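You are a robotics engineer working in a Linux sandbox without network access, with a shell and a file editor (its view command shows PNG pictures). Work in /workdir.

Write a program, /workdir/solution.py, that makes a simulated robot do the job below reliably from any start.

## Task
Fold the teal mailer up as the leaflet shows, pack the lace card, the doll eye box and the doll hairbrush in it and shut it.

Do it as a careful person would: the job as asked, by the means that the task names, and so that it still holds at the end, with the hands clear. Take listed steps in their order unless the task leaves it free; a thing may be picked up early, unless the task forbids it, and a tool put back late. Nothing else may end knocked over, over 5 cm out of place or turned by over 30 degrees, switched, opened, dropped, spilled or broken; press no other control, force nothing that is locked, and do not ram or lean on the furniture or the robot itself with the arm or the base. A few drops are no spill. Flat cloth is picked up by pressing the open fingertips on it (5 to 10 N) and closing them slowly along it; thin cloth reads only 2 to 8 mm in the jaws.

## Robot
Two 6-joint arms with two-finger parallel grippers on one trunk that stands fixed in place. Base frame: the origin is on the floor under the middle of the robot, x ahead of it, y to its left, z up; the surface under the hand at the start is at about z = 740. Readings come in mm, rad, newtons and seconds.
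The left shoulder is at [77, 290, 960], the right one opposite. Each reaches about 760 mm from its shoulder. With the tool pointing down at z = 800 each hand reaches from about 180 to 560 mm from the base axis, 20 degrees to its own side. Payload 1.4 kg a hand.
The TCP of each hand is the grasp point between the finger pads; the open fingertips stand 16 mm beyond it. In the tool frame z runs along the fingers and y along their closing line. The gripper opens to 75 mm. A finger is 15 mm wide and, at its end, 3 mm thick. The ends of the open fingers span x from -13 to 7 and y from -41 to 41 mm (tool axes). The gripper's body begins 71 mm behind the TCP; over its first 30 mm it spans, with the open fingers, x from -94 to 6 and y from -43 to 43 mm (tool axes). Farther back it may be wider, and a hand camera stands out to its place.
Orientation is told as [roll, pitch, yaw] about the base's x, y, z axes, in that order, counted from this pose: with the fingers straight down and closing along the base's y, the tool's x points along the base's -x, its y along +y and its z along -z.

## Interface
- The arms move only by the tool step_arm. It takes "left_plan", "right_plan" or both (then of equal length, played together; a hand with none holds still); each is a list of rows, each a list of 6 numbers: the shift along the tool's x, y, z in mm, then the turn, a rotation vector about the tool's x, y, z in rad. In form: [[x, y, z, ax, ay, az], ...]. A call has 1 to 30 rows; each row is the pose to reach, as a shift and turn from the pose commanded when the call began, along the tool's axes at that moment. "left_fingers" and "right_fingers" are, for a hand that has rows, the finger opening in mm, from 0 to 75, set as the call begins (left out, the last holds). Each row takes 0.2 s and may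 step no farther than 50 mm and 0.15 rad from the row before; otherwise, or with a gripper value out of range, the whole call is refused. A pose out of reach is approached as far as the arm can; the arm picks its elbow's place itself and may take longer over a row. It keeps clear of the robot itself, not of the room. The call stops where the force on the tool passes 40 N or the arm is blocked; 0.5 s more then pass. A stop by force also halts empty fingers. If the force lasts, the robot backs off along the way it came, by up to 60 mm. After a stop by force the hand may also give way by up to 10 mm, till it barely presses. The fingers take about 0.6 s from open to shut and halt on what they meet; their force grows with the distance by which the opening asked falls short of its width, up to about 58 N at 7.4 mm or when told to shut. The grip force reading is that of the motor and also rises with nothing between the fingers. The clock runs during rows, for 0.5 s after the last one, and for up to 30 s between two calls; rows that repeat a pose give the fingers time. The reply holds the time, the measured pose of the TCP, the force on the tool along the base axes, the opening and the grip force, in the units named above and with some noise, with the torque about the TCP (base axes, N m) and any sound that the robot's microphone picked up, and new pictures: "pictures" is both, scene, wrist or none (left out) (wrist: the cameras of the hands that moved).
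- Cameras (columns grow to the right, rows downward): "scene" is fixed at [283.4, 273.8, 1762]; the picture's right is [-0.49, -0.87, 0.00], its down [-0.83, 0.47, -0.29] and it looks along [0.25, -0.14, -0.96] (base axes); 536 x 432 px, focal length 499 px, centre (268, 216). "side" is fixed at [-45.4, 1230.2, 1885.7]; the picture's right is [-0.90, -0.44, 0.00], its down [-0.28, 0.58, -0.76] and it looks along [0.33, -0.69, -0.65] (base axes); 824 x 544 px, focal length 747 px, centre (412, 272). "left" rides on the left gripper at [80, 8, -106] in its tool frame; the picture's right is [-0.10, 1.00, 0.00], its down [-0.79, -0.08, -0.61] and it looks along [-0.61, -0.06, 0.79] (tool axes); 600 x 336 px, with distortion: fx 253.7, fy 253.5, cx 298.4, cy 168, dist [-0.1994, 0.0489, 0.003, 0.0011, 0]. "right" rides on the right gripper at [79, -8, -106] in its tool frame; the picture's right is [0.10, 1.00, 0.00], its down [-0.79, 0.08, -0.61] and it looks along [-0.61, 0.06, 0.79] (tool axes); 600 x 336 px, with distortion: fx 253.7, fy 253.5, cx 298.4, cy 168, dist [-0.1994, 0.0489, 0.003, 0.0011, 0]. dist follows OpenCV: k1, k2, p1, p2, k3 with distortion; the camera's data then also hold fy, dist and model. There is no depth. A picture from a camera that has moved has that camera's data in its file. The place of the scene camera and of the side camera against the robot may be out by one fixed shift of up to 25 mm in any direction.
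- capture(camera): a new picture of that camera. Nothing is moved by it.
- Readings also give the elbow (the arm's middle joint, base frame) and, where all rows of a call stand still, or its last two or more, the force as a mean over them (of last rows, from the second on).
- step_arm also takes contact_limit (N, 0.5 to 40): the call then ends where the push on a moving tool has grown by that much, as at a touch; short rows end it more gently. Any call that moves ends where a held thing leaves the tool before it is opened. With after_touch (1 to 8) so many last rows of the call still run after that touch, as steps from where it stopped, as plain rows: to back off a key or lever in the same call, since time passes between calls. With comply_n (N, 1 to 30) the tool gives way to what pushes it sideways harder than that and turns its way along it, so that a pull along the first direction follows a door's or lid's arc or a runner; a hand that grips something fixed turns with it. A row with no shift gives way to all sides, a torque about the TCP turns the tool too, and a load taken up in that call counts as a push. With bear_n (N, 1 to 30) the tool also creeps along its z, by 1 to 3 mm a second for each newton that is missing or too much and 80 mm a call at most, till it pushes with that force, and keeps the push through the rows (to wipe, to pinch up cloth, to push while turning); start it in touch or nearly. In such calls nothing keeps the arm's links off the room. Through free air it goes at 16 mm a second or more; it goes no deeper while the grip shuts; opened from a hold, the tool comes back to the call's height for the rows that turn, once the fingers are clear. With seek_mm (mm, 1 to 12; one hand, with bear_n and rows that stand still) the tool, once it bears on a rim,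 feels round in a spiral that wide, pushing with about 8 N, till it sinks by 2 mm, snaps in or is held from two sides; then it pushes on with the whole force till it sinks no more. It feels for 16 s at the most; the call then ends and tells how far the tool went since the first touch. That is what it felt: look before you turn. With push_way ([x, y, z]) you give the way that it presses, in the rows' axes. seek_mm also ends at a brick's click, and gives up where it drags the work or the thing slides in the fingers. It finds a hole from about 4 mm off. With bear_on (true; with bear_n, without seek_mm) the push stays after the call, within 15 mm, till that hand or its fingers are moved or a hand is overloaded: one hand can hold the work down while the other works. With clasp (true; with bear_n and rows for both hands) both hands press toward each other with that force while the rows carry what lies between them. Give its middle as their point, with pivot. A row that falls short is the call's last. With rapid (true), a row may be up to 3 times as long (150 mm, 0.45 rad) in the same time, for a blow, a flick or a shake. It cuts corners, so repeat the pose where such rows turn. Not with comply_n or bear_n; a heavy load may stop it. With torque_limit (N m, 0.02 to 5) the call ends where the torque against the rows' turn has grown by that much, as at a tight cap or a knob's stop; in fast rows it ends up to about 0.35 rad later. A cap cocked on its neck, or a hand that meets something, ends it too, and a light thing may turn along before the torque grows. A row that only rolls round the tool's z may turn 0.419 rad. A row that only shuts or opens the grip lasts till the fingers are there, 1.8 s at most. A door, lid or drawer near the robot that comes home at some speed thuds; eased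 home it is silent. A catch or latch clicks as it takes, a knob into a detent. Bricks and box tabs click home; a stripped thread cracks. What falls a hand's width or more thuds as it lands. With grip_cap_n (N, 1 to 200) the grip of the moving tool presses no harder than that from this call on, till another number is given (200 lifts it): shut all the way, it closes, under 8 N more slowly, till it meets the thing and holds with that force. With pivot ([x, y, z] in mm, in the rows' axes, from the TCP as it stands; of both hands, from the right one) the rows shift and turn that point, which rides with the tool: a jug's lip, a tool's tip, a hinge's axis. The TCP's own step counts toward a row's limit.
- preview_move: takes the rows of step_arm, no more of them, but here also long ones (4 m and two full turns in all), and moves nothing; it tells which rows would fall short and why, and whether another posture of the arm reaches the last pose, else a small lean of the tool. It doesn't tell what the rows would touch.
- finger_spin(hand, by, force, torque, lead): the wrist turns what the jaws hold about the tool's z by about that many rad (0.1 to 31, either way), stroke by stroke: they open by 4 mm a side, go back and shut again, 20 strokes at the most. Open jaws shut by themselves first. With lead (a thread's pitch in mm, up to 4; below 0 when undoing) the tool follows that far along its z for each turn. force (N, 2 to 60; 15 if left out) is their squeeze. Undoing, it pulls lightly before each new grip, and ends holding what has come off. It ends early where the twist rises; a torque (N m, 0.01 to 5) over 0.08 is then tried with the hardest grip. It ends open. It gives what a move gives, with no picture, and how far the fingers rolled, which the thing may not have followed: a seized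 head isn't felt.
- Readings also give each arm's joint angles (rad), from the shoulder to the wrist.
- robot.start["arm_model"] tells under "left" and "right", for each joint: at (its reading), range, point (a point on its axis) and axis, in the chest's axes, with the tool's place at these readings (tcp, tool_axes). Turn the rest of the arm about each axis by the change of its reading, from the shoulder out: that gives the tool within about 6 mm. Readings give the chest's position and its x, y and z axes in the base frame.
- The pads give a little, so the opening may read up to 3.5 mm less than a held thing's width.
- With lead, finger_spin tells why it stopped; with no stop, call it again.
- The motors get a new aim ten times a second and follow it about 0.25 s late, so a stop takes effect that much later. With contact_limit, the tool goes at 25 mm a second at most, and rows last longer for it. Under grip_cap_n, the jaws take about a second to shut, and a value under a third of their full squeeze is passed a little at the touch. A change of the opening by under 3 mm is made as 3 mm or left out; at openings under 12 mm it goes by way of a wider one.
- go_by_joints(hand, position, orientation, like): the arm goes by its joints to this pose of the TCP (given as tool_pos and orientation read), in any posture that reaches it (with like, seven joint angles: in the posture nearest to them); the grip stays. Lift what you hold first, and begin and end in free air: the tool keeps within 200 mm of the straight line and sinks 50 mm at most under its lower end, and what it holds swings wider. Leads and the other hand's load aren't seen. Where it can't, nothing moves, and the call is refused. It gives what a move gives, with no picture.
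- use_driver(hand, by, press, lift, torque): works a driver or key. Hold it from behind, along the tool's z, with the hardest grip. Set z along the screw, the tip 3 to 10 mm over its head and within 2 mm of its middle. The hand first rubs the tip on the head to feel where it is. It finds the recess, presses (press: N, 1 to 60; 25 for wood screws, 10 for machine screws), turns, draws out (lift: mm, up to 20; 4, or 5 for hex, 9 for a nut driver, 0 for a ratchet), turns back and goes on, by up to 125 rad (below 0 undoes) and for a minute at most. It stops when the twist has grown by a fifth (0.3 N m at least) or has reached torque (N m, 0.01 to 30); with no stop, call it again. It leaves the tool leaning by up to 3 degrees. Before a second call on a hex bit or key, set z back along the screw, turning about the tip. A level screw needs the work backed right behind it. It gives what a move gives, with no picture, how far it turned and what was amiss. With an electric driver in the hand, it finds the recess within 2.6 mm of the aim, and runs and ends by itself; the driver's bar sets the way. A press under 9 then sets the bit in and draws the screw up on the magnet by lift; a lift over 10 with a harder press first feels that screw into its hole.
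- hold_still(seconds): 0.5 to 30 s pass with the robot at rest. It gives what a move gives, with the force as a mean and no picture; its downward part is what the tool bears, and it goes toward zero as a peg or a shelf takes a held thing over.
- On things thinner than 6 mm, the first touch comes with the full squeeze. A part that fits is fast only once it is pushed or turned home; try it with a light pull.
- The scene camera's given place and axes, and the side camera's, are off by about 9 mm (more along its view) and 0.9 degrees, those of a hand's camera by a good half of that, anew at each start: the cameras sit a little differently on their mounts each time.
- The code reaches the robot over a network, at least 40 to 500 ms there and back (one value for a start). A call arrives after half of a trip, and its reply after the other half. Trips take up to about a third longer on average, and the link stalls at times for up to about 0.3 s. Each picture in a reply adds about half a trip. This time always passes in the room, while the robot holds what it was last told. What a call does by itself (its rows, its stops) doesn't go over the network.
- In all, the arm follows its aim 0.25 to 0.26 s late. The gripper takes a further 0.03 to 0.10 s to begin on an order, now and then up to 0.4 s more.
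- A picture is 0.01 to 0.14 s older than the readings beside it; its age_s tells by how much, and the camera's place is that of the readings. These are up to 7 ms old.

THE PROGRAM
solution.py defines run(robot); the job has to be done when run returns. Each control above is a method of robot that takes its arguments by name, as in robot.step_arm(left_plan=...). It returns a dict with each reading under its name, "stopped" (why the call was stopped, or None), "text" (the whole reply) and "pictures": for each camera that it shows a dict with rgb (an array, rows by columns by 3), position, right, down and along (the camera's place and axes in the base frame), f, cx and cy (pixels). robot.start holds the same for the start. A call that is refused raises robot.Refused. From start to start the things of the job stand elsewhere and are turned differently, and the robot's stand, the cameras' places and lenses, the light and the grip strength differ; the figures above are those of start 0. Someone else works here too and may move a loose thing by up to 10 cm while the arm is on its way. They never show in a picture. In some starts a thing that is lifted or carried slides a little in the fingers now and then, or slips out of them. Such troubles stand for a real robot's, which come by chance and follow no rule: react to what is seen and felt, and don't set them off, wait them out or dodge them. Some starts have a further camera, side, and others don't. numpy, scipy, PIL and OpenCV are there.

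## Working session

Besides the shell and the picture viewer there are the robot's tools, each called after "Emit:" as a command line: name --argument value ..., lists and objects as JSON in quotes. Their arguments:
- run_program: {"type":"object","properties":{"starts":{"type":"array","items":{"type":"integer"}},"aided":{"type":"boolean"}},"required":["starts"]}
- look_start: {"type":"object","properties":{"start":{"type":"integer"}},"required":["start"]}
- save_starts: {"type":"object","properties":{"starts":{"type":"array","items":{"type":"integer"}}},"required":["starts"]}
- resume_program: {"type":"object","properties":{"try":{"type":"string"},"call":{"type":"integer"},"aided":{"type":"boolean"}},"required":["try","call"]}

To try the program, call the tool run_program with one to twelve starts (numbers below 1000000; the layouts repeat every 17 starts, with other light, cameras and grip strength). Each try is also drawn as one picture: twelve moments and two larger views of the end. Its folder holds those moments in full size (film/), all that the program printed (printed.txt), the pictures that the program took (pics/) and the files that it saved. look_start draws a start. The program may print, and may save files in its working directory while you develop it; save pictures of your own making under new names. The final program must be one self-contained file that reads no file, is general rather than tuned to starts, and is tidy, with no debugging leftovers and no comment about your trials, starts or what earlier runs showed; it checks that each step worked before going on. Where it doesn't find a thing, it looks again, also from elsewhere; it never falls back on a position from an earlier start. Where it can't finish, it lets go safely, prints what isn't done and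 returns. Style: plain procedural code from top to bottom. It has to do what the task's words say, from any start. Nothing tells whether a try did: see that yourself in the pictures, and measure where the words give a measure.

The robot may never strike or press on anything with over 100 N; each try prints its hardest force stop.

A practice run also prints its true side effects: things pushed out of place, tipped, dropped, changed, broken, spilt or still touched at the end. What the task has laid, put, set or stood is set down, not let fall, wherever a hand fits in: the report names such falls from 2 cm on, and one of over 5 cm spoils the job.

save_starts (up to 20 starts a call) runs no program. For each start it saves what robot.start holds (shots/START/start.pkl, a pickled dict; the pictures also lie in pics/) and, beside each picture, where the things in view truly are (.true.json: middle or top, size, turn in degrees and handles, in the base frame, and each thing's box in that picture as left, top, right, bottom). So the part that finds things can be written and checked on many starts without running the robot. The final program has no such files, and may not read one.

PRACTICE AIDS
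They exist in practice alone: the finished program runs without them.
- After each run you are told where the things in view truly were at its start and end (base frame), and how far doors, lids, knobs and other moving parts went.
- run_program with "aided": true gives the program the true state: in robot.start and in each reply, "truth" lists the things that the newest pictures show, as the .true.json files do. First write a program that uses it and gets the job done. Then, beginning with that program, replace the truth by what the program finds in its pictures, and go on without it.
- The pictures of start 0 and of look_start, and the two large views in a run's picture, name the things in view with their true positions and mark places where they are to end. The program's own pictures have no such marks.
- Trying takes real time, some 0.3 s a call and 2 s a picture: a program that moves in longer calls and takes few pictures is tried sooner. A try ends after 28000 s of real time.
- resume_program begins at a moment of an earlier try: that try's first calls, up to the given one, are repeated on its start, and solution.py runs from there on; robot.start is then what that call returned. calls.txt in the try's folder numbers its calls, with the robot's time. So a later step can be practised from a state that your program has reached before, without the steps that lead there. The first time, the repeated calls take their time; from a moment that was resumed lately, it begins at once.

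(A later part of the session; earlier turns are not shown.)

```bash
cd /workdir && cat src/h_walls.py src/l_run.py
```

```text
# ---------------------------------------------------------------- the front and back walls

def slide_blank(goal, within):
    """Slides the mailer, with its side walls still down, till it is within so many mm of a place, or nearly so after many drags."""
    goal = goal + S.aside
    for drags in range(8):
        miss = S.mailer.place - goal
        if max(np.hypot(*miss[:2]), 200 * abs(miss[2])) < within * max(1, drags / 2 - 0.5):
            return
        clear_way(goal)
        drag(goal)
        look()
    raise Trouble("the blank would not slide to its place")


def flat_place():
    return vec(min(379, S.station[0] - 57), 113, 0)


WALLS_PLACE = vec(389, 116, 0)
# The flaps that are creased first, so that a finger gets under them: hand, point of the edge, lean, camera and pinch_up's figures.
CREASES = {"right inner": ("right", (0, -248.2), 26, 180, 48, 70, 0), "front": ("left", (-133.8, 50), 0, 90, 42, 70, 0),
           "left inner": ("left", (0, 248.2), 0, 180, 55, 70, 0), "left wing": ("left", (205, 149.9), 35, 180, 60, 64, 2)}


def crease(name):
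    hand, point, lean, camera, *figures = CREASES[name]
    slide_blank(flat_place(), 9)
    pinch_up(hand, name, point, aimed(0, lean, camera), *figures)


def lift_back_wall():
    """Slips the shut fingers under the left wing, then behind the lid, and carries the lid and the back wall up."""
    slide_blank(flat_place(), 9)
    press_down("right", aimed(30, 37, 275), spot(-20, 57, CARD), force=13)
    R, nearer = aimed(-75, 60, 180), aimed(-70, 58, 180)
    travel("left", tip_at(nearer, spot(178, 162, 30)), 0)
    follow("left", [tip_at(nearer, spot(178, 158, 6))], step=8)
    follow("left", [tip_at(R, spot(180, 125, 5)), tip_at(R, spot(182, 98, 5))], step=6, push=way(0, -1))
    angles = (2, 4, 7, 10, 14, 18, 23, 28, 34, 40, 47, 54, 61, 68, 75, 82, 89, 96, 103)
    points = [(182, np.interp(a, (10, 60), (96, 82)), np.interp(a, (10, 60), (5, -4))) for a in angles]
    sweep("left", "back", points, lambda a: R, angles, [(0, -1, np.interp(a, (0, 20, 100), (1.5, 2.5, 1.5))) for a in angles], (2, 2, 4))
    poses = [tip_at(R, apply(panel_at("back", a), points[-1])) for a in range(96, 30, -8)]
    follow("left", poses + [raised(poses[-1], way(5, 90))], step=12)
    S.mailer.angles["back"] = 45
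    lift_off("right")


def back_attitude(angle):
    return aimed(-72, np.interp(angle, (30, 45, 90, 110, 130, 150), (68, 72, 76, 76, 68, 56)), 180)


def bend_back_wall():
    """Bends the back wall far forward by the foot of the lid.

    The right hand holds the blank from beyond the lid's sweep, with its fingers wide apart so that the blank cannot turn.
    """
    def pose_at(angle, point):
        return tip_at(back_attitude(angle), apply(panel_at("back", angle), point))

    slide_blank(flat_place(), 18)
    press_down("right", aimed(0, 0, 143), spot(-21, -206, CARD), 75, 15)
    start, point = S.mailer.angles["back"], (147, 72, -6)
    behind = pose_at(start - 17, (150, 72, -6))
    travel("left", raised(behind, way(0, 75)), 0)
    follow("left", [behind], step=8)
    angles = [angle for angle in (*range(40, 129, 8), 135, 140, 144) if angle > start - 6]
    pushes = np.interp(angles, (start, start + 30, 120, 135, 144), (0, 1.6, 2, 3, 7))
    sweep("left", "back", point, back_attitude, angles, np.outer(pushes, (-0.2, 0, 1)), (1, 2, 3))
    bear("left", *np.outer((11, 13, 15), way(-0.25, 0, -1)))
    S.arms["left"].extra = np.zeros(3)
    sweep("left", "back", point, back_attitude, (138, 128, 116, 104, 92), np.outer((3, 1.3, 1, 0.5, 0), UP), (0.5, 0.5, 0.5))
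    follow("left", [pose_at(65, point), raised(pose_at(65, point), way(10, 100, 0))], step=15)
    S.mailer.angles["back"] = 80
    lift_off("right")


def front_attitude(angle):
    return slanted(np.interp(angle, (45, 90, 148), (0, 20, 36)), -np.interp(angle, (45, 90, 148), (18, 30, 40)), 270)


def raise_front_wall():
    """Sets the shut fingers down beside the front wall's edge and carries that round the crease with their side."""
    start, out = S.mailer.angles["front"], way(-1, 0)
    angles = np.linspace(start, 88, 2 + int((88 - start) / 7))
    poses = [panel_at("front", angle) for angle in angles]
    edges = [apply(M, (-133.8, 60, 0)) for M in poses]
    firm, lift = np.interp(angles, (0, 60, 90), (5.5, 2, 1)), np.interp(angles, (20, 45, 90), (1.5, 2.8, 3.2))

    def at(edge, angle=start):
        return resting(front_attitude(angle), edge + 3.3 * out - min(edges[0][2] - TABLE, 20) * UP)

    travel("left", at(edges[0] + 11 * out + 28 * UP), 0)
    follow("left", [at(edges[0] + 10 * out + 7 * UP)], step=10)
    follow("left", [at(edges[0] + 7 * out), at(edges[0]), at(edges[0])], step=2, push=[-UP, -1.5 * UP, -firm[0] * out - 1.5 * UP])
    guide("left", list(map(at, edges[1:], angles[1:])), [M[:3, :3] for M in poses[1:]], np.c_[firm, 0 * firm, lift][1:], (0, 1, 3))
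    S.arms["left"].extra = np.zeros(3)


def fold_front_wall():
    slide_blank(WALLS_PLACE, 7)
    press_down("right", aimed(70, 28, 272), spot(33, 42, CARD), force=13)
    raise_front_wall()
    point, angles = (-119, 60, -4), (95, 105, 115, 125, 132, 138, 143, 148)
    sweep("left", "front", point, front_attitude, angles, np.outer([3, 3, 3, 3, 3.5, 5, 8, 11], UP), (1, 1, 2))
    follow("left", [tip_at(front_attitude(a), apply(panel_at("front", a), point)) for a in range(135, 64, -10)], step=10)
    follow("left", [tip_at(front_attitude(65), spot(-100, 65, 95))], step=15)
    S.mailer.angles["front"] = 80
    lift_off("right")


# ---------------------------------------------------------------- the job

def fold(names, least, step, *arguments):
    """Repeats a step till the pictures show these folds at so many degrees or more."""
    for tries_left in range(5, -1, -1):
        if min(S.mailer.angles[name] for name in names) >= least:
            S.aside = np.zeros(3)
            return
        if not tries_left:
            raise Trouble(f"the mailer's {names[0]} would not fold")
        try:
            step(*arguments)
        except Trouble as trouble:
            back_off(trouble)
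        look(names)


def do_job():
    for name in ("front", "left inner", "left wing"):
        fold([name], 11, crease, name)
    fold(["back"], 35, lift_back_wall)
    fold(["back"], 72, bend_back_wall)
    fold(["right inner"], 11, crease, "right inner")
    fold(["front"], 73, fold_front_wall)
    fold(["back"], 68, bend_back_wall)
    for name in ("right front ear", "right back ear", "left front ear", "left back ear"):
        fold([name], 72, fold_ear, name)
    for side in HANDS:
        fold([f"{side} outer"], 80, fold_side, side)
    for name in LOOKS:
        pack(name)
    for side in HANDS:
        fold([f"{side} wing"], 82, fold_wing, side)
    fold(["tuck"], 50, bend_tuck)
    fold(["lid"], 83, shut_lid)


def run(robot):
    begin(robot)
    try:
        get_ready()
        do_job()
    except Trouble as trouble:
        back_off(trouble)
        print("Not finished:", trouble)
```

```bash
cd /workdir && cat src/i_sides.py src/d_vision2.py src/f_look.py
```

```text
# ---------------------------------------------------------------- the ears and the side walls

def rolled(side, outer, bend):
    """The pose of an inner wall with the outer wall at one angle and the two creases above it bent by another in all."""
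    top = np.interp(bend, (20, 40, 125, 180), (0, 8, 11, 90))
    angles = {f"{side} outer": outer, f"{side} top": top, f"{side} inner": bend - top}
    return panel_poses(refolded(angles))[f"{side} inner"], angles


def side_bend(side):
    return S.mailer.angles[f"{side} top"] + S.mailer.angles[f"{side} inner"]


def side_pose(side, outer, bend, lean, opening, reach, u=-12, pitch=27):
    """The pose of a hand whose inner fingertip bears on an inner wall, reach mm from its end."""
    s, M = SIDES[side], rolled(side, outer, bend)[0]
    R = turn(way(0, -np.radians(pitch * np.interp(outer, (20, 90), (0.1, 1))))) @ aimed(-90 * s, lean, 180)
    if outer + bend < 66:
        point = apply(M, (u, 248.2 * s, 0)) + reach * leaning(bearing(-90 * s), 24) + way(0, 2.5 * s, -2)
    else:
        point = apply(M, (u, (248.2 - reach) * s, np.interp(bend, (90, 150), (-3.5, 0))))
    return tip_at(R, point + R[:, 1] * np.sign(R[:, 1] @ way(0, s, -1)) * opening / 2)


def raising_steps(side):
    """(outer, bend, lean, opening, reach) on the way from behind an inner wall to above the upright side.

    The fingers open while the hand still moves inward: a finger that drew back would pull the side down again.
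    """
    start, rest = S.mailer.angles[f"{side} outer"], side_bend(side)
    reach = np.clip((73 * np.sin(np.radians(start)) + 70 * np.sin(np.radians(start + rest)) - 7) / np.cos(np.radians(24)), 10, 20)
    steps, opening = [(start, rest, 34, 0, reach)], 0
    for outer, bend, lean in ((3, 0, 34), (8, 0, 34), (14, 0, 34), (21, 0, 34), (30, 40, 34), (38, 43, 34), (46, 45, 34), (54, 46, 34),
                              (62, 47, 34), (70, 48, 33), (77, 49, 30), (84, 50, 26), (90, 53, 22), (90, 62, 14), (90, 71, 7), (90, 80, 7)):
        if outer > start + 2:
            opening, reach = min(opening + 10.5 * (outer > 35), 75), min(reach + 2, 20)
            steps.append((outer, max(bend, rest + np.interp(outer - start, (0, 3, 8, 21), (0, 4, 8, 15))), lean, opening, reach))
    return steps


def ear_pull(hand, opening, height, v=96, u=0):
    return resting(slanted(0, -12 * SIDES[hand], 90 * SIDES[hand]), spot(u, v * SIDES[hand], height), opening)


def hold_floor(hand):
    """Slides the mailer to where both hands reach it and presses its floor down, out of the other hand's way."""
    if S.mailer.angles["left outer"] > 80:
        slide_box(WALLS_PLACE)
    else:
        slide_blank(WALLS_PLACE, 11)
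    if hand == "left":
        press_down(hand, aimed(-40, 17, 171), spot(-19, 27, CARD))
    else:
        press_down(hand, aimed(45, 20, 194), spot(-8, -29, CARD))


# How the hand slants (see slanted) while it sweeps an ear: with the ear open, half way and far in.
EAR_SLANTS = {"left front ear": vec([(24, -39, 92), (27, -44, 135), (-2, -29, 99)]),
              "left back ear": vec([(1, -51, 156), (27, -39, 226), (30, -41, 258)]),
              "right front ear": vec([(26, 32, -89), (26, 46, -140), (-12, 37, -96)]),
              "right back ear": vec([(5, 53, -157), (23, 39, -226), (29, 43, -249)])}


def fold_ear(name):
    side, wall, _ = name.split()
    s = SIDES[side]
    point = (73.5 if wall == "back" else -73.5, s * 136.5, -4)

    def attitude_at(angle):
        return slanted(*[np.interp(angle, (10, 85, 165), column) for column in EAR_SLANTS[name].T])

    def pose_at(angle):
        x, y, z = apply(panel_at(name, angle), point)
        return tip_at(attitude_at(angle), (x, y, max(z, TABLE + 13)))

    hold_floor(other(side))
    start = S.mailer.angles[name] * (S.mailer.angles[name] > 12)
    travel(side, raised(pose_at(start - 38), way(0, 22 * s, 24)), 0)
    follow(side, [pose_at(start - 38), pose_at(start - 22)], step=8)
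    angles = [angle for angle in (-8, 4, 16, 30, 48, 68, 90, 110, 128, 144, 156, 165) if angle > start - 15]
    pushes = np.outer(np.interp(angles, (0, 100, 165), (0.6, 1, 2.4)), UP)
    guide(side, [pose_at(angle) for angle in angles], [panel_at(name, angle)[:3, :3] for angle in angles], pushes, (1, 1, 2.5))
    follow(side, [pose_at(a) for a in (150, 130, 110, 90, 70)], step=12)
    S.mailer.angles[name] = 88
    lift_off(other(side))


def lead_side(side, steps, push, most):
    for outer, bend, lean, opening, reach in steps:
        guide(side, [side_pose(side, outer, bend, lean, opening, reach)], rolled(side, outer, bend)[0][:3, :3], push, most, fingers=opening, slack=15)
        S.mailer.angles.update(rolled(side, outer, bend)[1])


def raise_side(side):
    steps = raising_steps(side)
    first = side_pose(side, *steps[0])
    start = raised(first, way(0, (6.5 + 0.4 * steps[0][4]) * SIDES[side]))
    travel(side, raised(start, 28 * UP), 0)
    follow(side, [start, first], step=6)
    lead_side(side, steps[1:], (0, 0, 1.7), (1, 3, 3))


def raise_side_again(side):
    """Takes a side that has sprung back between the fingers and stands it up."""
    outer = S.mailer.angles[f"{side} outer"]
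    first = side_pose(side, outer, 108, 92 - outer, 68, 24)
    travel(side, raised(first, -np.interp(side_bend(side), (45, 110), (68, 40)) * first[:3, 2] + 10 * UP), 68)
    follow(side, [first], step=6)
    steps = [(angle, 108, 92 - angle, 48, 24) for angle in np.linspace(outer, 91, 7)]
    lead_side(side, steps + [(91, 108, 2, 52, 20), (90, 109, 3, 58, 15)], (0, 0, 0.3), (1, 3, 1))


def pull_walls_up(hand):
    """Presses on the top edges of both ears of the hand's own side and draws them together, which stands their walls up.

    The ears are kept a little open, as they would give way inward.
    """
    middle = 0.6 * (S.mailer.angles["front"] - S.mailer.angles["back"])
    aside = np.zeros(3)
    travel(hand, ear_pull(hand, 75, 100, u=middle), 75)
    for _ in range(3):
        follow(hand, [raised(ear_pull(hand, 75, 80, u=middle), aside)], step=8)
        settle(hand)
        follow(hand, [raised(ear_pull(hand, 75, 73, u=middle), aside)] * 2, step=3, push=[0 * UP, -3 * UP])
        miss = (spot(middle, 96 * SIDES[hand], 0) - fingertip(hand)) * (1, 1, 0)
        if np.linalg.norm(miss) < 4.5:
            break
        aside += 0.6 * miss
    for t in np.r_[-0.2, -0.1, np.linspace(0, 1, 11), 1]:
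        opening = min(75 - 40 * t, 75)
        pose = ear_pull(hand, opening, 73 - 10 * max(t, 0), 97 + 3.5 * max(t, 0), middle * min(1 - t, 1))
        guide(hand, [pose], np.eye(3), -np.interp(t, (-0.3, 0, 1), (3, 10, 16)) * UP, (3, 2.5, 0), fingers=opening, slack=28)
    if fingertip(hand)[2] < TABLE + 57:
        raise Trouble("a finger has slipped off its ear")
    S.mailer.angles.update(front=86, back=86)


def release_ears(hand):
    """Swings the ears under the fingertips back in before it leaves them."""
    for v in (95, 91, 87, 84, 84):
        if (fingertip(hand) - spot(0, 0, 0)) @ way(0, SIDES[hand]) > 86:
            guide(hand, [ear_pull(hand, 35, 62, v)], np.eye(3), way(0, -1.5 * SIDES[hand], -8), (3, 3, 0), slack=60)
    lift_off(hand, 40)


PALM = vec(8, 0, -68)


def astride(side, v, z, pitch=33):
    return tip_at(slanted(pitch, 0, 180), spot(14, v * SIDES[side], z))


def roll_in(side):
    """Turns the inner wall of an upright side down between the fingers."""
    steps = [(90, 89, 6, 75, 17), (90, 99, 5, 70, 14), (90, 110, 4, 63, 12)]
    lead_side(side, [step for step in steps if step[1] > side_bend(side)], (0, 0, 1.7), (1, 3, 3))
    for step in ((90, 122, 3, 55, 13, -4, 29), (90, 130, 2, 51, 12, 4, 31), (90, 140, 1, 45, 12, 12, 33)):
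        guide(side, [side_pose(side, *step)], rolled(side, *step[:2])[0][:3, :3], (0, 0, 1.5), (2, 3, 4), fingers=step[3])
    guide(side, [astride(side, 79, 30), astride(side, 81, 25)], np.eye(3), -UP, (2, 2, 3))
    follow(side, [astride(side, 94, 20)], step=3, fingers=15, rest=6, push=-2 * UP)


def roll_out(side):
    """Lets a side that is not latched spring back between the opening fingers, so that it does not cling to them."""
    S.arms[side].contact = TIP
    follow(side, [astride(side, 94.5, 20)])
    for step in ((90, 140, 1, 45, 12, 12, 33), (90, 122, 3, 58, 13, -4, 29), (88, 109, 4, 66, 17), (70, 108, 22, 72, 22), (54, 108, 38, 75, 22)):
        follow(side, [side_pose(side, *step)], step=8, fingers=step[3], grip_cap_n=200)
    S.mailer.angles.update(side_angles(side, 51, 115))


def press_top(side):
    """Presses a side's top down with the palm while the fingers close gently on its two walls. Tells whether the tabs clicked."""
    def press(force, pitch=33, **options):
        pose = astride(side, 94.5, max(fingertip(side)[2] - TABLE - force / 10, lowest), pitch)
        follow(side, [pose], push=-min(force, most) * UP, jolts=3, **{"rest": 3, **options})

    # The left arm works nearer its shoulder, where it is stiffer.
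    lowest, most = (11, 23) if side == "left" else (4, 26)
    S.arms[side].contact = PALM
    for light in (9, 15, 5, 12, 7):
        press(light, fingers=15)
        for squeeze in (3, 7, 13):
            if S.reply[side + "_grip_width"] > 10.3:
                press(light, fingers=0, grip_cap_n=squeeze, rest=8)
        if S.reply[side + "_grip_width"] < 6:
            return False
        for force in (16, 19, 22, 24):
            if S.clicks < 2:
                press(force, grip_cap_n=3)
        press(24, fingers=13.5, grip_cap_n=200)
        press(26, 35)
        press(26, 34)
        if S.clicks >= 2:
            break
    for lowest in range(lowest - 2, 3, -2):
        if S.reply[side + "_contact_force"][2] < 31:
            press(26)
    press(14)
    return S.clicks > 0


def latch_side(side):
    S.clicks = 0
    roll_in(side)
    if S.reply[side + "_grip_width"] > 21 or not press_top(side):
        roll_out(side)
        raise Trouble(f"the {side} side has not latched")
    S.mailer.angles.update(side_angles(side, 90, 180))


def leave_top(side):
    follow(side, [astride(side, 94.5, 14)])
    S.arms[side].contact = TIP
    follow(side, [astride(side, 94.5, 16)], fingers=26)
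    follow(side, [astride(side, 94.5, 16), raised(astride(side, 94.5, 92), way(-36, 0))], step=12)


def fold_side(side):
    """Stands a side up against its two ears and latches its inner wall over them."""
    ears = [f"{hand} {wall} ear" for hand in {side, "right"} for wall in ("front", "back") if S.mailer.angles[f"{hand} outer"] < 25]
    look(ears)
    for name in sorted(ears):
        fold([name], 78, fold_ear, name)
    hold_floor(other(side))
    if side_bend(side) < 44 or S.mailer.angles[f"{side} outer"] < 25:
        raise_side(side)
    else:
        raise_side_again(side)
    lift_off(other(side), 55)
    if side == "left":
        pull_walls_up("right")
        latch_side(side)
        release_ears("right")
        leave_top(side)
    else:
        grip_side("left")
        latch_side(side)
        leave_top(side)
        leave_side("left")


# ---------------------------------------------------------------- following the mailer

VIEW_SPREAD = {True: vec(0.6, 0.6, 0.6, 0.002, 0.002, 0.002), False: vec(1.5, 1.5, 1.5, 0.0015, 0.0015, 0.0015)}


def fit_mailer(views, shift, folds, reaches):
    """Fits the mailer's place (off by about shift mm) and these folds (name: degrees of doubt) to its silhouette."""
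    names, count = list(folds), 3 + len(folds)
    guess = np.r_[S.mailer.place, [S.mailer.angles[n] for n in names], np.zeros(6 * len(views))]
    spread = np.r_[shift, shift, shift / 150, list(folds.values()), np.ravel([VIEW_SPREAD[v.name in HANDS] for v in views])]

    def shaped(x):
        return SimpleNamespace(place=x[:3], angles={**S.mailer.angles, **dict(zip(names, x[3:count]))})

    x = guess.copy()
    for reach in reaches:
        rims = [find_rims(v, v.camera @ nudge(x[count + 6 * i:][:6]), shaped(x), reach) for i, v in enumerate(views)]
        for _ in range(3):
            steps = spread * 1e-3
            poses = [vec(list(panel_poses(shaped(x + np.eye(len(x))[k] * steps[k] * (k < count))).values())) for k in range(count + 1)]
            normal, slope = np.diag(spread ** -2.0), (x - guess) / spread ** 2
            for i, (view, edges) in enumerate(zip(views, rims)):
                own = np.arange(6) + count + 6 * i
                r, camera_part = jacobian(lambda y: rim_misses(view, view.camera @ nudge(y), poses[-1], edges), x[own], steps[own])
                camera = view.camera @ nudge(x[own])
                Jm = np.column_stack([(rim_misses(view, camera, poses[k], edges) - r) / steps[k] for k in range(count)] + [camera_part])
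                weights, used = edges.trust / (1 + (r / (reach / 7)) ** 2) / (reach / 3) ** 2, np.r_[:count, own]
                normal[np.ix_(used, used)] += Jm.T @ (Jm * weights[:, None])
                slope[used] += Jm.T @ (weights * r)
            x = x - np.linalg.solve(normal, slope)
    S.mailer = shaped(x)
    return [view.camera @ nudge(x[count + 6 * i:][:6]) for i, view in enumerate(views)]


def rim_counts(views, cameras, mailer, names, reach=1.5):
    """For each panel, how many of its rim points are seen where the model has them, and how many should be."""
    among = np.isin(RIM_PANEL, [list(PANELS).index(name) for name in names])
    rims = [find_rims(view, camera, mailer, reach, among) for view, camera in zip(views, cameras)]
    return [sum(np.bincount(getattr(r, part), minlength=len(PANELS)) for r in rims) for part in ("panel", "expected")]


def side_angles(side, outer, bend):
    """The folds of a side whose two upper creases are bent by so much in all and left to themselves."""
    top = np.interp(bend, (20, 60, 115, 180), (0, 8, 39, 90))
    return {f"{side} outer": outer, f"{side} top": top, f"{side} inner": bend - top}


def scan_fold(views, cameras, name):
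    """Sets a fold to the angle, of all that it may have, that the pictures bear out best; an outer wall or the lid with what hangs on it."""
    def support(angles):
        found, expected = rim_counts(views, cameras, refolded(angles), carried_by(name), 2.5)
        weights = [1 if panel in angles else 0.5 for panel in PANELS]
        return weights @ (found - 0.4 * expected) - 0.03 * max([abs(angles[n] - S.mailer.angles[n]) for n in angles])

    if "outer" in name:
        side = name.split()[0]
        choices = [side_angles(side, outer, bend) for outer in range(0, 76, 5) for bend in range(15, 136, 8)] + [side_angles(side, 90, 180)]
    elif name == "lid":
        choices = [{name: lid, "tuck": tuck} for lid in range(0, 64, 3) for tuck in (50, 62, 74)]
        choices += [{name: lid, "tuck": np.interp(lid, (60, 75, 90), (104, 100, 88))} for lid in range(58, 92, 3)]
    else:
        choices = [{name: angle} for angle in range(0, 126, 3 if name == "back" else 5)]
    S.mailer = refolded(max([{n: S.mailer.angles[n] for n in choices[0]}] + choices, key=support))


def read_mailer(views, changed, shift=10):
    """Finds the mailer's place and folds in pictures, where some may have changed by much. Tells the share that fits."""
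    loose = [n for name in changed for n in (carried_by(name) if "outer" in name else [name])]
    folds = {name: 10 if name in loose else 2.5 if angle > 3 else 0.4 for name, angle in S.mailer.angles.items()}
    cameras = fit_mailer(views, shift, folds, (22, 14, 8, 4))
    for name in FOLDS:
        if name in changed:
            scan_fold(views, cameras, name)
    cameras = fit_mailer(views, 3, {name: min(doubt, 4) for name, doubt in folds.items()}, (5, 3, 3))
    found, expected = rim_counts(views, cameras, S.mailer, PANELS)
    return found.sum() / max(expected.sum(), 80)


# ---------------------------------------------------------------- looking

# Where the right hand looks down on the table from: x, y, its camera's bearing and its lean away from that.
LOOKOUTS = [(410, -10, 90, -5), (420, -170, 90, -5), (400, -340, -90, -5), (330, -120, 180, 0), (450, -150, 200, 15)]


def high_pose(x, y, camera, lean, height):
    toward = turn([0, 0, np.radians(camera)])[:, 0]
    return tip_at(attitude(leaning(-toward, lean), toward), (x, y, TABLE + height))


def has_room(hand, pose):
    q = posture(hand, pose)
    return q is not None and surroundings(hand)(q, 0) > 28


def views_from(hand, lookouts):
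    views = []
    for pose in [high_pose(*lookout, 210) for lookout in lookouts]:
        if has_room(hand, pose):
            travel(hand, pose, 0)
            call("hold_still", seconds=0.5)
            views.append(take_view(hand))
    return views


def stand_by(*hands):
    """Takes hands to where they are out of the way and their cameras see the mailer."""
    for hand in hands:
        s = SIDES[hand]
        points = np.linspace(S.mailer.place[:2] + (-40, 160 * s), (300, 260 * s), 4)
        poses = [high_pose(*point, camera * s, 10, 230) for point in points for camera in (70, 95)]
        travel(hand, next((pose for pose in poses if has_room(hand, pose)), PARKED[hand]), 0)
        if S.arms[hand].lost:
            jump(hand, S.arms[hand].goal)


def look(changed=(), hands=HANDS):
    """Reads the mailer's place and folds, of which some may have changed; searches for it if need be. Gives the views."""
    for _ in range(3):
        try:
            stand_by(*hands)
        except Trouble as trouble:
            if hands != HANDS:
                raise
            back_off(trouble)
            continue
        call("hold_still", seconds=0.5)
        views, known = [take_view(name) for name in (*hands, "scene")], S.mailer
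        results = [(read_mailer(views, changed), S.mailer)]
        for view in views[::-1]:
            if results[-1][0] > 0.8:
                break
            S.mailer = refolded({}, known)
            S.mailer.place = search_mailer(view, known.place[2] + np.radians(np.arange(-45, 46, 3)))[0]
            results.append((read_mailer(views, changed), S.mailer))
        share, S.mailer = max(results, key=lambda result: result[0])
        if share > 0.7:
            return views
        changed = FOLDS
    raise Trouble("the mailer could not be made out")


def make_sure(hand):
    """Checks from close by that the mailer is still where it was last seen."""
    view = take_view(hand)
    found, expected = rim_counts([view], [view.camera], S.mailer, PANELS, 6)
    if found.sum() < 0.45 * expected.sum() - 10:
        raise Trouble("the mailer is not where it was")


def find_things(names, views=()):
    """Finds things in these views (but the left hand's, which is too far off), or else from one lookout after the other."""
    missing, lookouts = list(names), list(LOOKOUTS)
    while missing:
        for name in list(missing):
            fits = [locate_thing(view, name, vec(S.station[0] + 30, -160), 310) for view in views if view.name != "left"]
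            fit, place = max(fits, key=lambda result: result[0], default=(0, None))
            if fit > SURE:
                S.things[name] = place
                missing.remove(name)
        if missing and not lookouts:
            raise Trouble(f"the {missing[0]} was not found")
        if missing:
            views = views_from("right", [lookouts.pop(0)])


def withdraw(hand):
    """Stops a hand pressing; it lets go of the card, or puts a thing back where it took it, and rises."""
    arm, width = S.arms[hand], S.reply[hand + "_grip_width"]
    arm.goal, arm.push, arm.extra, arm.contact = true_pose(hand), np.zeros(3), np.zeros(3), TIP
    if len(arm.load):
        if width > 5 and "left the tool" not in str(S.reply["stopped"]):
            return put_on_table(*S.taken)
        S.dropped.add(S.taken[0])
    arm.load = np.zeros((0, 3))
    if fingertip(hand)[2] < TABLE + 215:
        inward = unit((arm.points[0] - fingertip(hand)) * (1, 1, 0)) * (arm.q[ELBOW] < 0.9)
        send({hand: [arm.q] * 4}, {hand: min(width + 20 * (width > min(arm.opening + 1, 6)), 75)}, grip_cap_n=200)
        for back in (72, 45, 20):
            pose = raised(arm.goal, (98 - back) * UP - back * arm.goal[:3, 2] + 15 * inward)
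            q = posture(hand, pose)
            if q is not None and box_gaps(PLATFORM, *arm_balls(hand, q, 0))[:-3].min() > 25:
                return follow(hand, [pose], step=10)


def back_off(trouble):
    """Withdraws both hands, first the one that moved last, as the other may be holding the mailer down."""
    print("Backing off:", trouble)
    waiting = [S.working, other(S.working)]
    for hand in waiting * 3:
        try:
            if hand in waiting:
                withdraw(hand)
                waiting.remove(hand)
        except Trouble as more:
            print("Backing off:", more)
```

```bash
cd /workdir && cat src/j_things.py src/g_fold.py
```

```text
# ---------------------------------------------------------------- moving the things

# Where each thing can be gripped: how far along it, the fingers' turn against it (degrees), its width there, and the cost.
GRIPS = {"lace card": [(0, 0, 44, 0)], "doll eye box": [(0, 0, 40, 0), (0, 90, 52, 2)], "doll hairbrush": [(-12, 0, 13, 0), (-28, 0, 13, 2)]}
PACKING_PLACE = vec(385, 72, 0)
SLOTS = {"lace card": (5, 44), "doll eye box": (0, -45), "doll hairbrush": (4, -1)}


def make_grasps(name):
    """Ways to grip a thing, the best first, with the hand's pose in the thing's frame. Those of cost 0 fit in the mailer."""
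    grasps = []
    for (along, twist, width, cost), flip, skew, pitch, roll in product(
            GRIPS[name], (0, 180), (0, 15, -15, 30, -30, 42, -42, 54, -54), (29, 22, 36, 40, 44, 10, 0, -12), (0, 9, -9, 17, -17)):
        span = width / np.cos(np.radians(skew)) + 22 * np.tan(np.radians(abs(skew)))
        if span > 67 or span * np.sin(np.radians(abs(roll))) > 11 or (abs(skew) > 15 and along == -12):
            continue
        ahead = turn([0, 0, np.radians(twist + flip + skew)])[:, 0]
        R, opening = turn(np.radians(roll) * ahead) @ attitude(leaning(ahead, pitch), -ahead), min(span + 26, 75)
        grasps.append(SimpleNamespace(
            hold=resting(R, vec(along, 0, 1.5) + pitch / 9 * ahead, opening), opening=opening, width=width, span=span, pitch=pitch,
            turn=twist + flip + skew, cost=cost + abs(skew) / 10 + abs(roll) / 5 + max(abs(pitch - 29) - 7, 0) / 7))
    return sorted(grasps, key=lambda grasp: (grasp.cost, abs(grasp.pitch - 29)))


def above(pose, height=45):
    """A pose over another; far out, it is drawn a little toward the arm's base."""
    inward = (S.arms["right"].points[0] - pose[:3, 3]) * (1, 1, 0)
    return raised(pose, height * (UP + np.interp(np.linalg.norm(inward), (380, 480), (0, 0.25)) * unit(inward)))


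def is_free(pose, opening, room, elbow=38):
    """Whether the right hand has room in a pose and over it, with its elbow bent by so many degrees or more."""
    q = posture("right", pose)
    if q is None or room(q, opening) < 4:
        return False
    high, miss = motor_angles("right", above(pose), q)
    return miss < 1 and room(high, 75 * (opening > 0)) > 4 and min(q[ELBOW], high[ELBOW]) > np.radians(elbow)


def choose_grasp(name, place):
    """The best grasp of a thing for which there is room, or None."""
    room, grasps = surroundings("right", name), make_grasps(name)
    for elbow, grasp in product((32, 24), grasps):
        if is_free(on_table(*place) @ grasp.hold, grasp.opening, room, elbow):
            return grasp
    return None


def spare_room(middles, goal):
    """How far balls on the table are from the mailer, on its way to a goal, and from where its right flap is taken up."""
    stops = [SimpleNamespace(place=place, angles=S.mailer.angles) for place in np.linspace(S.mailer.place, goal, 5)]
    gaps = [panel_gaps(vec(list(panel_poses(stop).values())), middles - 6 * UP, THING_BALL).min(0) for stop in stops]
    if S.mailer.angles["right outer"] < 45:
        gaps.append(box_gaps((vec(-68, -300, 0), vec(62, -240, 20), 0), apply(inverse(on_table(*goal)), middles), THING_BALL))
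    return np.min(gaps, 0)


def clearances(name, places, goal):
    """How far a thing would be from all else at these places."""
    others = np.vstack([thing_balls(n, place) for n, place in S.things.items() if n != name] + [1e4 * UP])
    middles = np.vstack([thing_balls(name, place) for place in places])
    gaps = [cdist(middles, others).min(1) - 30, middles[:, 0] - S.station[0] - TABLE_EDGE + 3, spare_room(middles, goal) - 5]
    return np.min(gaps + [box_gaps(box, middles, THING_BALL) for box in S.obstacles], 0).reshape(len(places), -1).min(1)


def choose_spot(name, grasp, goal):
    """A place on the table where a thing is out of the way and easy to grip again."""
    base, ranked, room = S.arms["right"].points[0], [], surroundings("right", name)
    for x in np.arange(S.station[0] + TABLE_EDGE + 30, 641, 12):
        rows = vec(list(product([x], np.arange(S.station[1] - 200, -20, 12), np.radians([0, 17, -17, 35, -35, 60, -60, 90, -90]))))
        places = np.c_[rows[:, :2], np.arctan2(rows[:, 1] - base[1], x - base[0]) + rows[:, 2] - np.radians(grasp.turn)]
        gaps, reach = clearances(name, places, goal), np.hypot(x - base[0], rows[:, 1] - base[1])
        merits = np.minimum(gaps, 18) + np.minimum(gaps, 70) / 10 - abs(reach - 430) / 30 - 4 * abs(rows[:, 2]) - 9 * (rows[:, 1] < S.station[1])
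        ranked += [(merit, place) for merit, place, gap in zip(merits, places, gaps) if gap > 7]
    ranked, distinct = [place for _, place in sorted(ranked, key=lambda row: -row[0])], np.zeros((0, 3))
    for place in ranked:
        if not (abs(distinct - place) < (20, 20, 0.35)).all(1).any():
            distinct = np.vstack([distinct, place])
    for places, laters in ((distinct, [later for later in make_grasps(name) if later.cost == 0]), (ranked, [grasp])):
        for place in places:
            if is_free(on_table(*place) @ grasp.hold, grasp.span + 14, room):
                if any(is_free(on_table(*place) @ later.hold, later.opening + 6, room) for later in laters):
                    return place
    raise Trouble(f"there is no room to put the {name} aside")


def rake(name):
    """Draws a thing that cannot be gripped where it lies toward the open table, under the shut fingers."""
    place, base, room = S.things[name], S.arms["right"].points[0], surroundings("right", name)
    outward, ranked = unit((place - base) * (1, 1, 0)), []
    for angle, length in product(np.radians(np.arange(0, 360, 20)), (45, 75)):
        shift = length * turn([0, 0, angle])[:, 0]
        gaps = clearances(name, place + np.outer(np.linspace(0, 1, 6), shift), S.mailer.place)
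        if gaps.min() > min(gaps[0], 0) - 6:
            ranked.append((min(gaps[-1], 45) - abs(np.hypot(*(place + shift - base)[:2]) - 430) / 3, shift))
    for _, shift in sorted(ranked, key=lambda row: -row[0])[:6]:
        for lean, skew, roll in product((30, 45, 58, 15), np.radians((0, -20, 20, -40, 40, -60)), np.radians((0, -45, 45, -90))):
            ahead = turn([0, 0, skew]) @ outward
            R, top = attitude(leaning(ahead, lean), -ahead) @ turn([0, 0, roll]), vec(*place[:2], TABLE + 14)
            if all(is_free(resting(R, point), 0, room, 24) for point in (top, top + shift)):
                press_down("right", R, top, force=4)
                follow("right", [resting(R, top + shift)], step=6, push=1.5 * unit(shift) - 4 * UP, rest=3)
                return lift_off("right")
    raise Trouble(f"there is no way to get at the {name}")


def approach(name):
    """Brings the open right hand over a thing, looking until that stays where it is. Gives the grasp."""
    for _ in range(6):
        if name not in S.things:
            find_things([name])
        planned = S.things[name]
        grasp = choose_grasp(name, planned)
        if grasp is None:
            rake(name)
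            find_things([name], look())
            continue
        travel("right", above(on_table(*planned) @ grasp.hold), 75)
        view = take_view("right")
        fit, place = locate_thing(view, name, planned, 65)
        if fit < SURE:
            fit, place = locate_thing(view, name, planned, 130)
        if fit < SURE:
            del S.things[name]
            continue
        if name != "doll hairbrush":
            place[2] = planned[2] + wrap(place[2] - planned[2], np.pi)
        S.things[name] = place
        near = np.hypot(*(place - planned)[:2]) < 14 and abs(wrap(place[2] - planned[2])) < 0.25
        if near and is_free(on_table(*place) @ grasp.hold, grasp.opening, surroundings("right", name), 22):
            return grasp
    raise Trouble(f"the {name} was not found again from close by")


def pick_up(name, grasp):
    pose, arm = on_table(*S.things[name]) @ grasp.hold, S.arms["right"]
    follow("right", [above(pose, 22)], step=10, fingers=grasp.opening)
    settle("right", 1.5)
    follow("right", [above(pose, 10), pose], step=4, push=[0 * UP, -1.5 * UP], jolts=1)
    if fingertip("right")[2] > apply(pose, TIP)[2] + 6:
        raise Trouble(f"the fingers came down on the {name}")
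    follow("right", [pose], fingers=0, push=-1.5 * UP, rest=8, grip_cap_n=14)
    if not grasp.width - 7 < S.reply["right_grip_width"] < grasp.span + 7:
        raise Trouble(f"the fingers did not close on the {name}")
    S.taken = (name, S.things[name], pose)
    arm.load = apply(inverse(pose), thing_balls(name, S.things.pop(name)))
    follow("right", [pose, above(pose, 12), above(pose)], step=9)


def put_down(pose, top):
    """Lowers what the right hand holds from a pose on top to one below, lets go of it and rises again."""
    rise = unit(top[:3, 3] - pose[:3, 3])
    follow("right", [raised(pose, 14 * rise)], step=12)
    settle("right", 1.5)
    width = follow("right", [pose], step=4, push=-UP)["right_grip_width"]
    if width < 5:
        raise Trouble("the fingers have lost what they held")
    S.arms["right"].load = np.zeros((0, 3))
    follow("right", [pose], fingers=width + 13, rest=3, grip_cap_n=200)
    follow("right", [raised(pose, 22 * rise), top], step=10)


def put_on_table(name, place, pose):
    travel("right", above(pose))
    put_down(pose, above(pose))
    S.things[name] = place


def put_aside(name, grasp, goal):
    place = choose_spot(name, grasp, goal)
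    pick_up(name, grasp)
    put_on_table(name, place, on_table(*place) @ grasp.hold)


def put_in(name, grasp):
    """Sets a thing in its slot, with the hand leaning clear of the lid and of the nearer side wall."""
    travel("left", PARKED["left"])
    pick_up(name, grasp)
    u, v = SLOTS[name]
    tilt = np.radians([v / 11, grasp.pitch - 29, 0])
    slot = frame(turn(tilt), (u, v, CARD + abs(tilt[:2]) @ SIZES[name][::-1] / 2))
    pose = on_table(*S.mailer.place) @ slot @ on_table(0, 0, -np.radians(grasp.turn), 0) @ grasp.hold
    travel("right", raised(pose, 98 * UP))
    make_sure("right")
    put_down(pose, raised(pose, 98 * UP))


def clear_way(goal):
    """Puts aside the things that lie where the blank is to be slid and worked on, as far as that can be done."""
    def in_way():
        return [name for name, place in S.things.items() if spare_room(thing_balls(name, place), goal).min() < 9 and tried.count(name) < 3]

    tried = []
    while in_way():
        name = min(in_way(), key=lambda n: (tried.count(n), S.things[n][0]))
        try:
            grasp = approach(name)
            if name in in_way():
                put_aside(name, grasp, goal)
        except Trouble as trouble:
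            back_off(trouble)
        tried.append(name)
        find_things(LOOKS, look())


def is_fuller(views):
    """Whether the pictures show something that is not teal on the mailer's floor, besides what has been packed before."""
    cells = [cell for cell in product(range(-48, 49, 8), range(-80, 81, 8))
             if all((abs(vec(cell) - SLOTS[name]) > vec(SIZES[name]) / 2 + 8).any() for name in S.packed)]
    points, votes = vec([spot(*cell, CARD + 10) for cell in cells]), 0
    for view in views:
        pixels = project(view.picture, view.camera, points)
        clear = (ray_hits(panel_poses(S.mailer), view.camera[:3, 3], points).min(1) > 1) & (sample(view.free, pixels) > 0.9)
        votes += clear * np.sign(0.22 - sample(view.tint, pixels))
    return (votes > 0).sum() > 14


def is_on_table(name, views):
    """Searches for a thing that may have slipped out of the fingers; it may also have fallen into the mailer."""
    S.things.pop(name, None)
    try:
        find_things([name], views)
    except Trouble:
        if is_fuller(views):
            return False
        raise
    if (abs(apply(inverse(on_table(*S.mailer.place)), vec(*S.things[name][:2], 0))[:2]) < (60, 90)).all():
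        del S.things[name]
    return name in S.things


def pack(name):
    for _ in range(8):
        set_in = False
        try:
            slide_box(PACKING_PLACE)
            grasp = approach(name)
            if grasp.cost == 0:
                put_in(name, grasp)
                set_in = True
            else:
                put_aside(name, grasp, S.mailer.place)
        except Trouble as trouble:
            back_off(trouble)
        views = look()
        if (set_in and is_fuller(views)) or not is_on_table(name, views):
            S.aside = np.zeros(3)
            return S.packed.append(name)
    raise Trouble(f"the {name} is not packed")


# ---------------------------------------------------------------- working on the mailer

def spot(u, v, z):
    """A point given in the mailer's frame."""
    return apply(on_table(*S.mailer.place), [u, v, z])


def way(u, v, z=0.0):
    """A direction given in the mailer's frame."""
    return on_table(*S.mailer.place)[:3, :3] @ vec(u, v, z)


def bearing(degrees):
    """A level direction, counted from the mailer's u toward its v."""
    return way(np.cos(np.radians(degrees)), np.sin(np.radians(degrees)))


def aimed(heading, lean, camera):
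    """The tool's axes for fingers that lean toward one bearing with the camera toward another."""
    return attitude(leaning(bearing(heading), lean), bearing(camera))


def slanted(along, across, camera):
    """The tool's axes for fingers that lean by so many degrees toward the mailer's u and v."""
    return attitude(way(*np.tan(np.radians([along, across])), -1), bearing(camera))


def resting(R, point, opening=0.0):
    """The pose in which the middle of the fingertips is over a point and their lowest corner as high as it."""
    corners = vec([(x, y, 0) for x in (-6.8, 6.7) for y in (-opening / 2 - 3.3, opening / 2 + 3.3)]) @ R.T
    return tip_at(R, point - UP * corners[:, 2].min())


def press_down(hand, R, point, opening=0.0, force=12.0):
    """Sets the fingertips on a point and leaves them pressing there."""
    pose = resting(R, point, opening)
    travel(hand, raised(pose, 28 * UP), opening)
    make_sure(hand)
    follow(hand, [raised(pose, 6 * UP)], step=8)
    follow(hand, [pose, pose], step=2, push=[0 * UP, -force * UP])


def lift_off(hand, height=28):
    pose = tip_at(S.arms[hand].goal[:3, :3], fingertip(hand))
    follow(hand, [pose, raised(pose, height * UP)], step=12)


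# Where a fingertip may bear on the blank to slide it, on the hand's own side: the panel, u and how far out.
DRAG_POINTS = [("{} outer", 0, 145), ("{} outer", 42, 145), ("{} outer", -42, 145), ("{} back ear", 100, 120), ("lid", 190, 60),
               ("front", -100, 60), ("floor", -35, 65), ("floor", 35, 65), ("floor", 10, 0)]


def drag_paths(hand, goal, choices, opening=0):
    """Yields the poses in which a hand's fingertips can slide the blank to a place, with the motor angles at both ends.

    They go a little beyond the place, as they slip on the card.
    """
    s, room, poses = SIDES[hand], surroundings(hand), panel_poses(S.mailer)
    for (panel, u, v), camera in product(choices, (90 * s, -90 * s, 130, -130, 180)):
        x, _, z = apply(poses[panel.format(hand)], (u, v * s, 0))
        if z > TABLE + 7 or x < S.station[0] + TABLE_EDGE + 10 + opening / 2:
            continue
        grip = inverse(poses["floor"]) @ resting(aimed(0, 0, camera), spot(u, v * s, CARD))
        shift = (on_table(*goal) @ grip - poses["floor"] @ grip)[:3, 3]
        beyond = unit(shift) * min(0.45 * np.linalg.norm(shift), 10)
        path = [raised(on_table(*(S.mailer.place + t * (goal - S.mailer.place))) @ grip, t * beyond) for t in np.linspace(0, 1, 8)]
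        postures = [posture(hand, pose) for pose in (raised(path[0], 8 * UP), raised(path[0], 30 * UP), raised(path[-1], 30 * UP))]
        if all(q is not None for q in postures) and room(postures[0], opening) > 4:
            if min(box_gaps(PLATFORM, *arm_balls(hand, q, 0))[:-3].min() for q in postures) > 45:
                yield path, postures[1:]


def plan_drag(goal):
    """The paths toward a place or half way there, and their end: for both hands if they have room, else for one with open fingers."""
    for stop in (goal, (S.mailer.place + goal) / 2):
        rights = list(drag_paths("right", stop, DRAG_POINTS))
        for left, left_ends in drag_paths("left", stop, DRAG_POINTS if rights else []):
            for right, right_ends in rights:
                gaps = [(balls_gap(guarded_balls("left", a), guarded_balls("right", b)), balls_gap(arm_balls("left", a, 0), arm_balls("right", b, 0)))
                        for a, b in zip(left_ends, right_ends)]
                if np.min(gaps) > 30 and np.linalg.norm(apply(left[0], TIP) - apply(right[0], TIP)) > 120:
                    return {"left": left, "right": right}, stop
    for stop, choice, hand in product((goal, stop), (("floor", 15, 0), ("floor", 0, 50), ("{} outer", 0, 135)), HANDS):
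        for path, _ in drag_paths(hand, stop, [choice], 70):
            return {hand: path}, stop
    raise Trouble("neither hand gets at the blank")


def drag(goal):
    """Slides the blank toward a place under the fingertips."""
    (paths, goal), aims = plan_drag(goal), {}
    opening, force = (0, 6) if len(paths) == 2 else (70, 9)
    for hand, path in paths.items():
        press_down(hand, path[0][:3, :3], apply(path[0], TIP), opening, force)
    count = max(len(between(*path[:2], 7, 0.04)) for path in paths.values())
    for hand, path in paths.items():
        rows = [part_way(A, B, k / count) for A, B in zip(path, path[1:]) for k in range(1, count + 1)]
        pushes = [force * (0.45 * unit(path[-1][:3, 3] - path[0][:3, 3]) - UP)] * (len(rows) + 5)
        aims[hand] = aims_along(hand, rows[:1] * 2 + rows + rows[-1:] * 3, pushes)
    send(aims)
    S.mailer.place = S.mailer.place + 0.8 * (goal - S.mailer.place)
    for hand in paths:
        lift_off(hand)


def panel_at(name, angle):
    """A panel's pose with its own fold at another angle."""
    return panel_poses(refolded({name: angle}))[name]


def sweep(hand, name, points, attitudes, angles, pushes, most):
    """Leads the fingertips round a crease with a point of its panel, or one for each angle; forces are along the flat blank's axes."""
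    poses = [panel_at(name, angle) for angle in angles]
    tips = map(apply, poses, np.broadcast_to(points, (len(poses), 3)))
    guide(hand, list(map(tip_at, map(attitudes, angles), tips)), [M[:3, :3] for M in poses], pushes, most)
    S.mailer.angles[name] = angles[-1]


def bear(hand, *forces):
    """Presses with one force after the other, from wherever the fingertips have got to."""
    for force in forces:
        follow(hand, [tip_at(S.arms[hand].goal[:3, :3], fingertip(hand))], step=8, push=force)


def turned(pose, point, rotation):
    """A pose turned about a point by a rotation vector."""
    R = turn(rotation)
    return frame(R, point - R @ point) @ pose


def pinch_poses(name, point, R, span, angles):
    """Poses of a hand with one fingertip beside a flap's edge and the other on its crease, as it tilts about that."""
    axis = way(*PANELS[name].axis)
    out = np.cross(UP, axis)
    middle = spot(*point, 0) - out * (span / 2 - 1.5)
    start = turned(resting(R, middle, span + 5), middle + out * span / 2, -axis * CARD / span)
    return [turned(start, middle - out * (span / 2 + 3) + CARD * UP, axis * np.radians(angle)) for angle in angles]


def pinch_up(hand, name, point, R, end, span, lean_in):
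    """Raises a flat flap: pinches it between its edge and its crease and tilts the hand.

    The arm may lean inward meanwhile with some N, which keeps the finger on the crease from sliding.
    """
    poses = pinch_poses(name, point, R, span, np.r_[0, 0.3, np.linspace(6, end, 8), 0.62 * end])
    inward = lean_in * np.cross(way(*PANELS[name].axis), UP)
    travel(hand, raised(poses[0], 28 * UP), span + 5)
    make_sure(hand)
    follow(hand, [raised(poses[0], 6 * UP)], step=8)
    settle(hand)
    follow(hand, poses[:2], step=2, push=[0 * UP, -15 * UP])
    follow(hand, poses[1:2], push=inward - 15 * UP, fingers=span - 10, rest=7, grip_cap_n=9)
    follow(hand, poses[2:-1], step=14, push=inward - 13 * UP)
    follow(hand, poses[-1:], step=14, push=-8 * UP)
    follow(hand, poses[-1:], push=-8 * UP, fingers=75, rest=1, grip_cap_n=200)
    follow(hand, [poses[-1], raised(poses[-1], -30 * poses[-1][:3, 2])], step=12)
    S.mailer.angles[name] = 0.57 * end - 7
```

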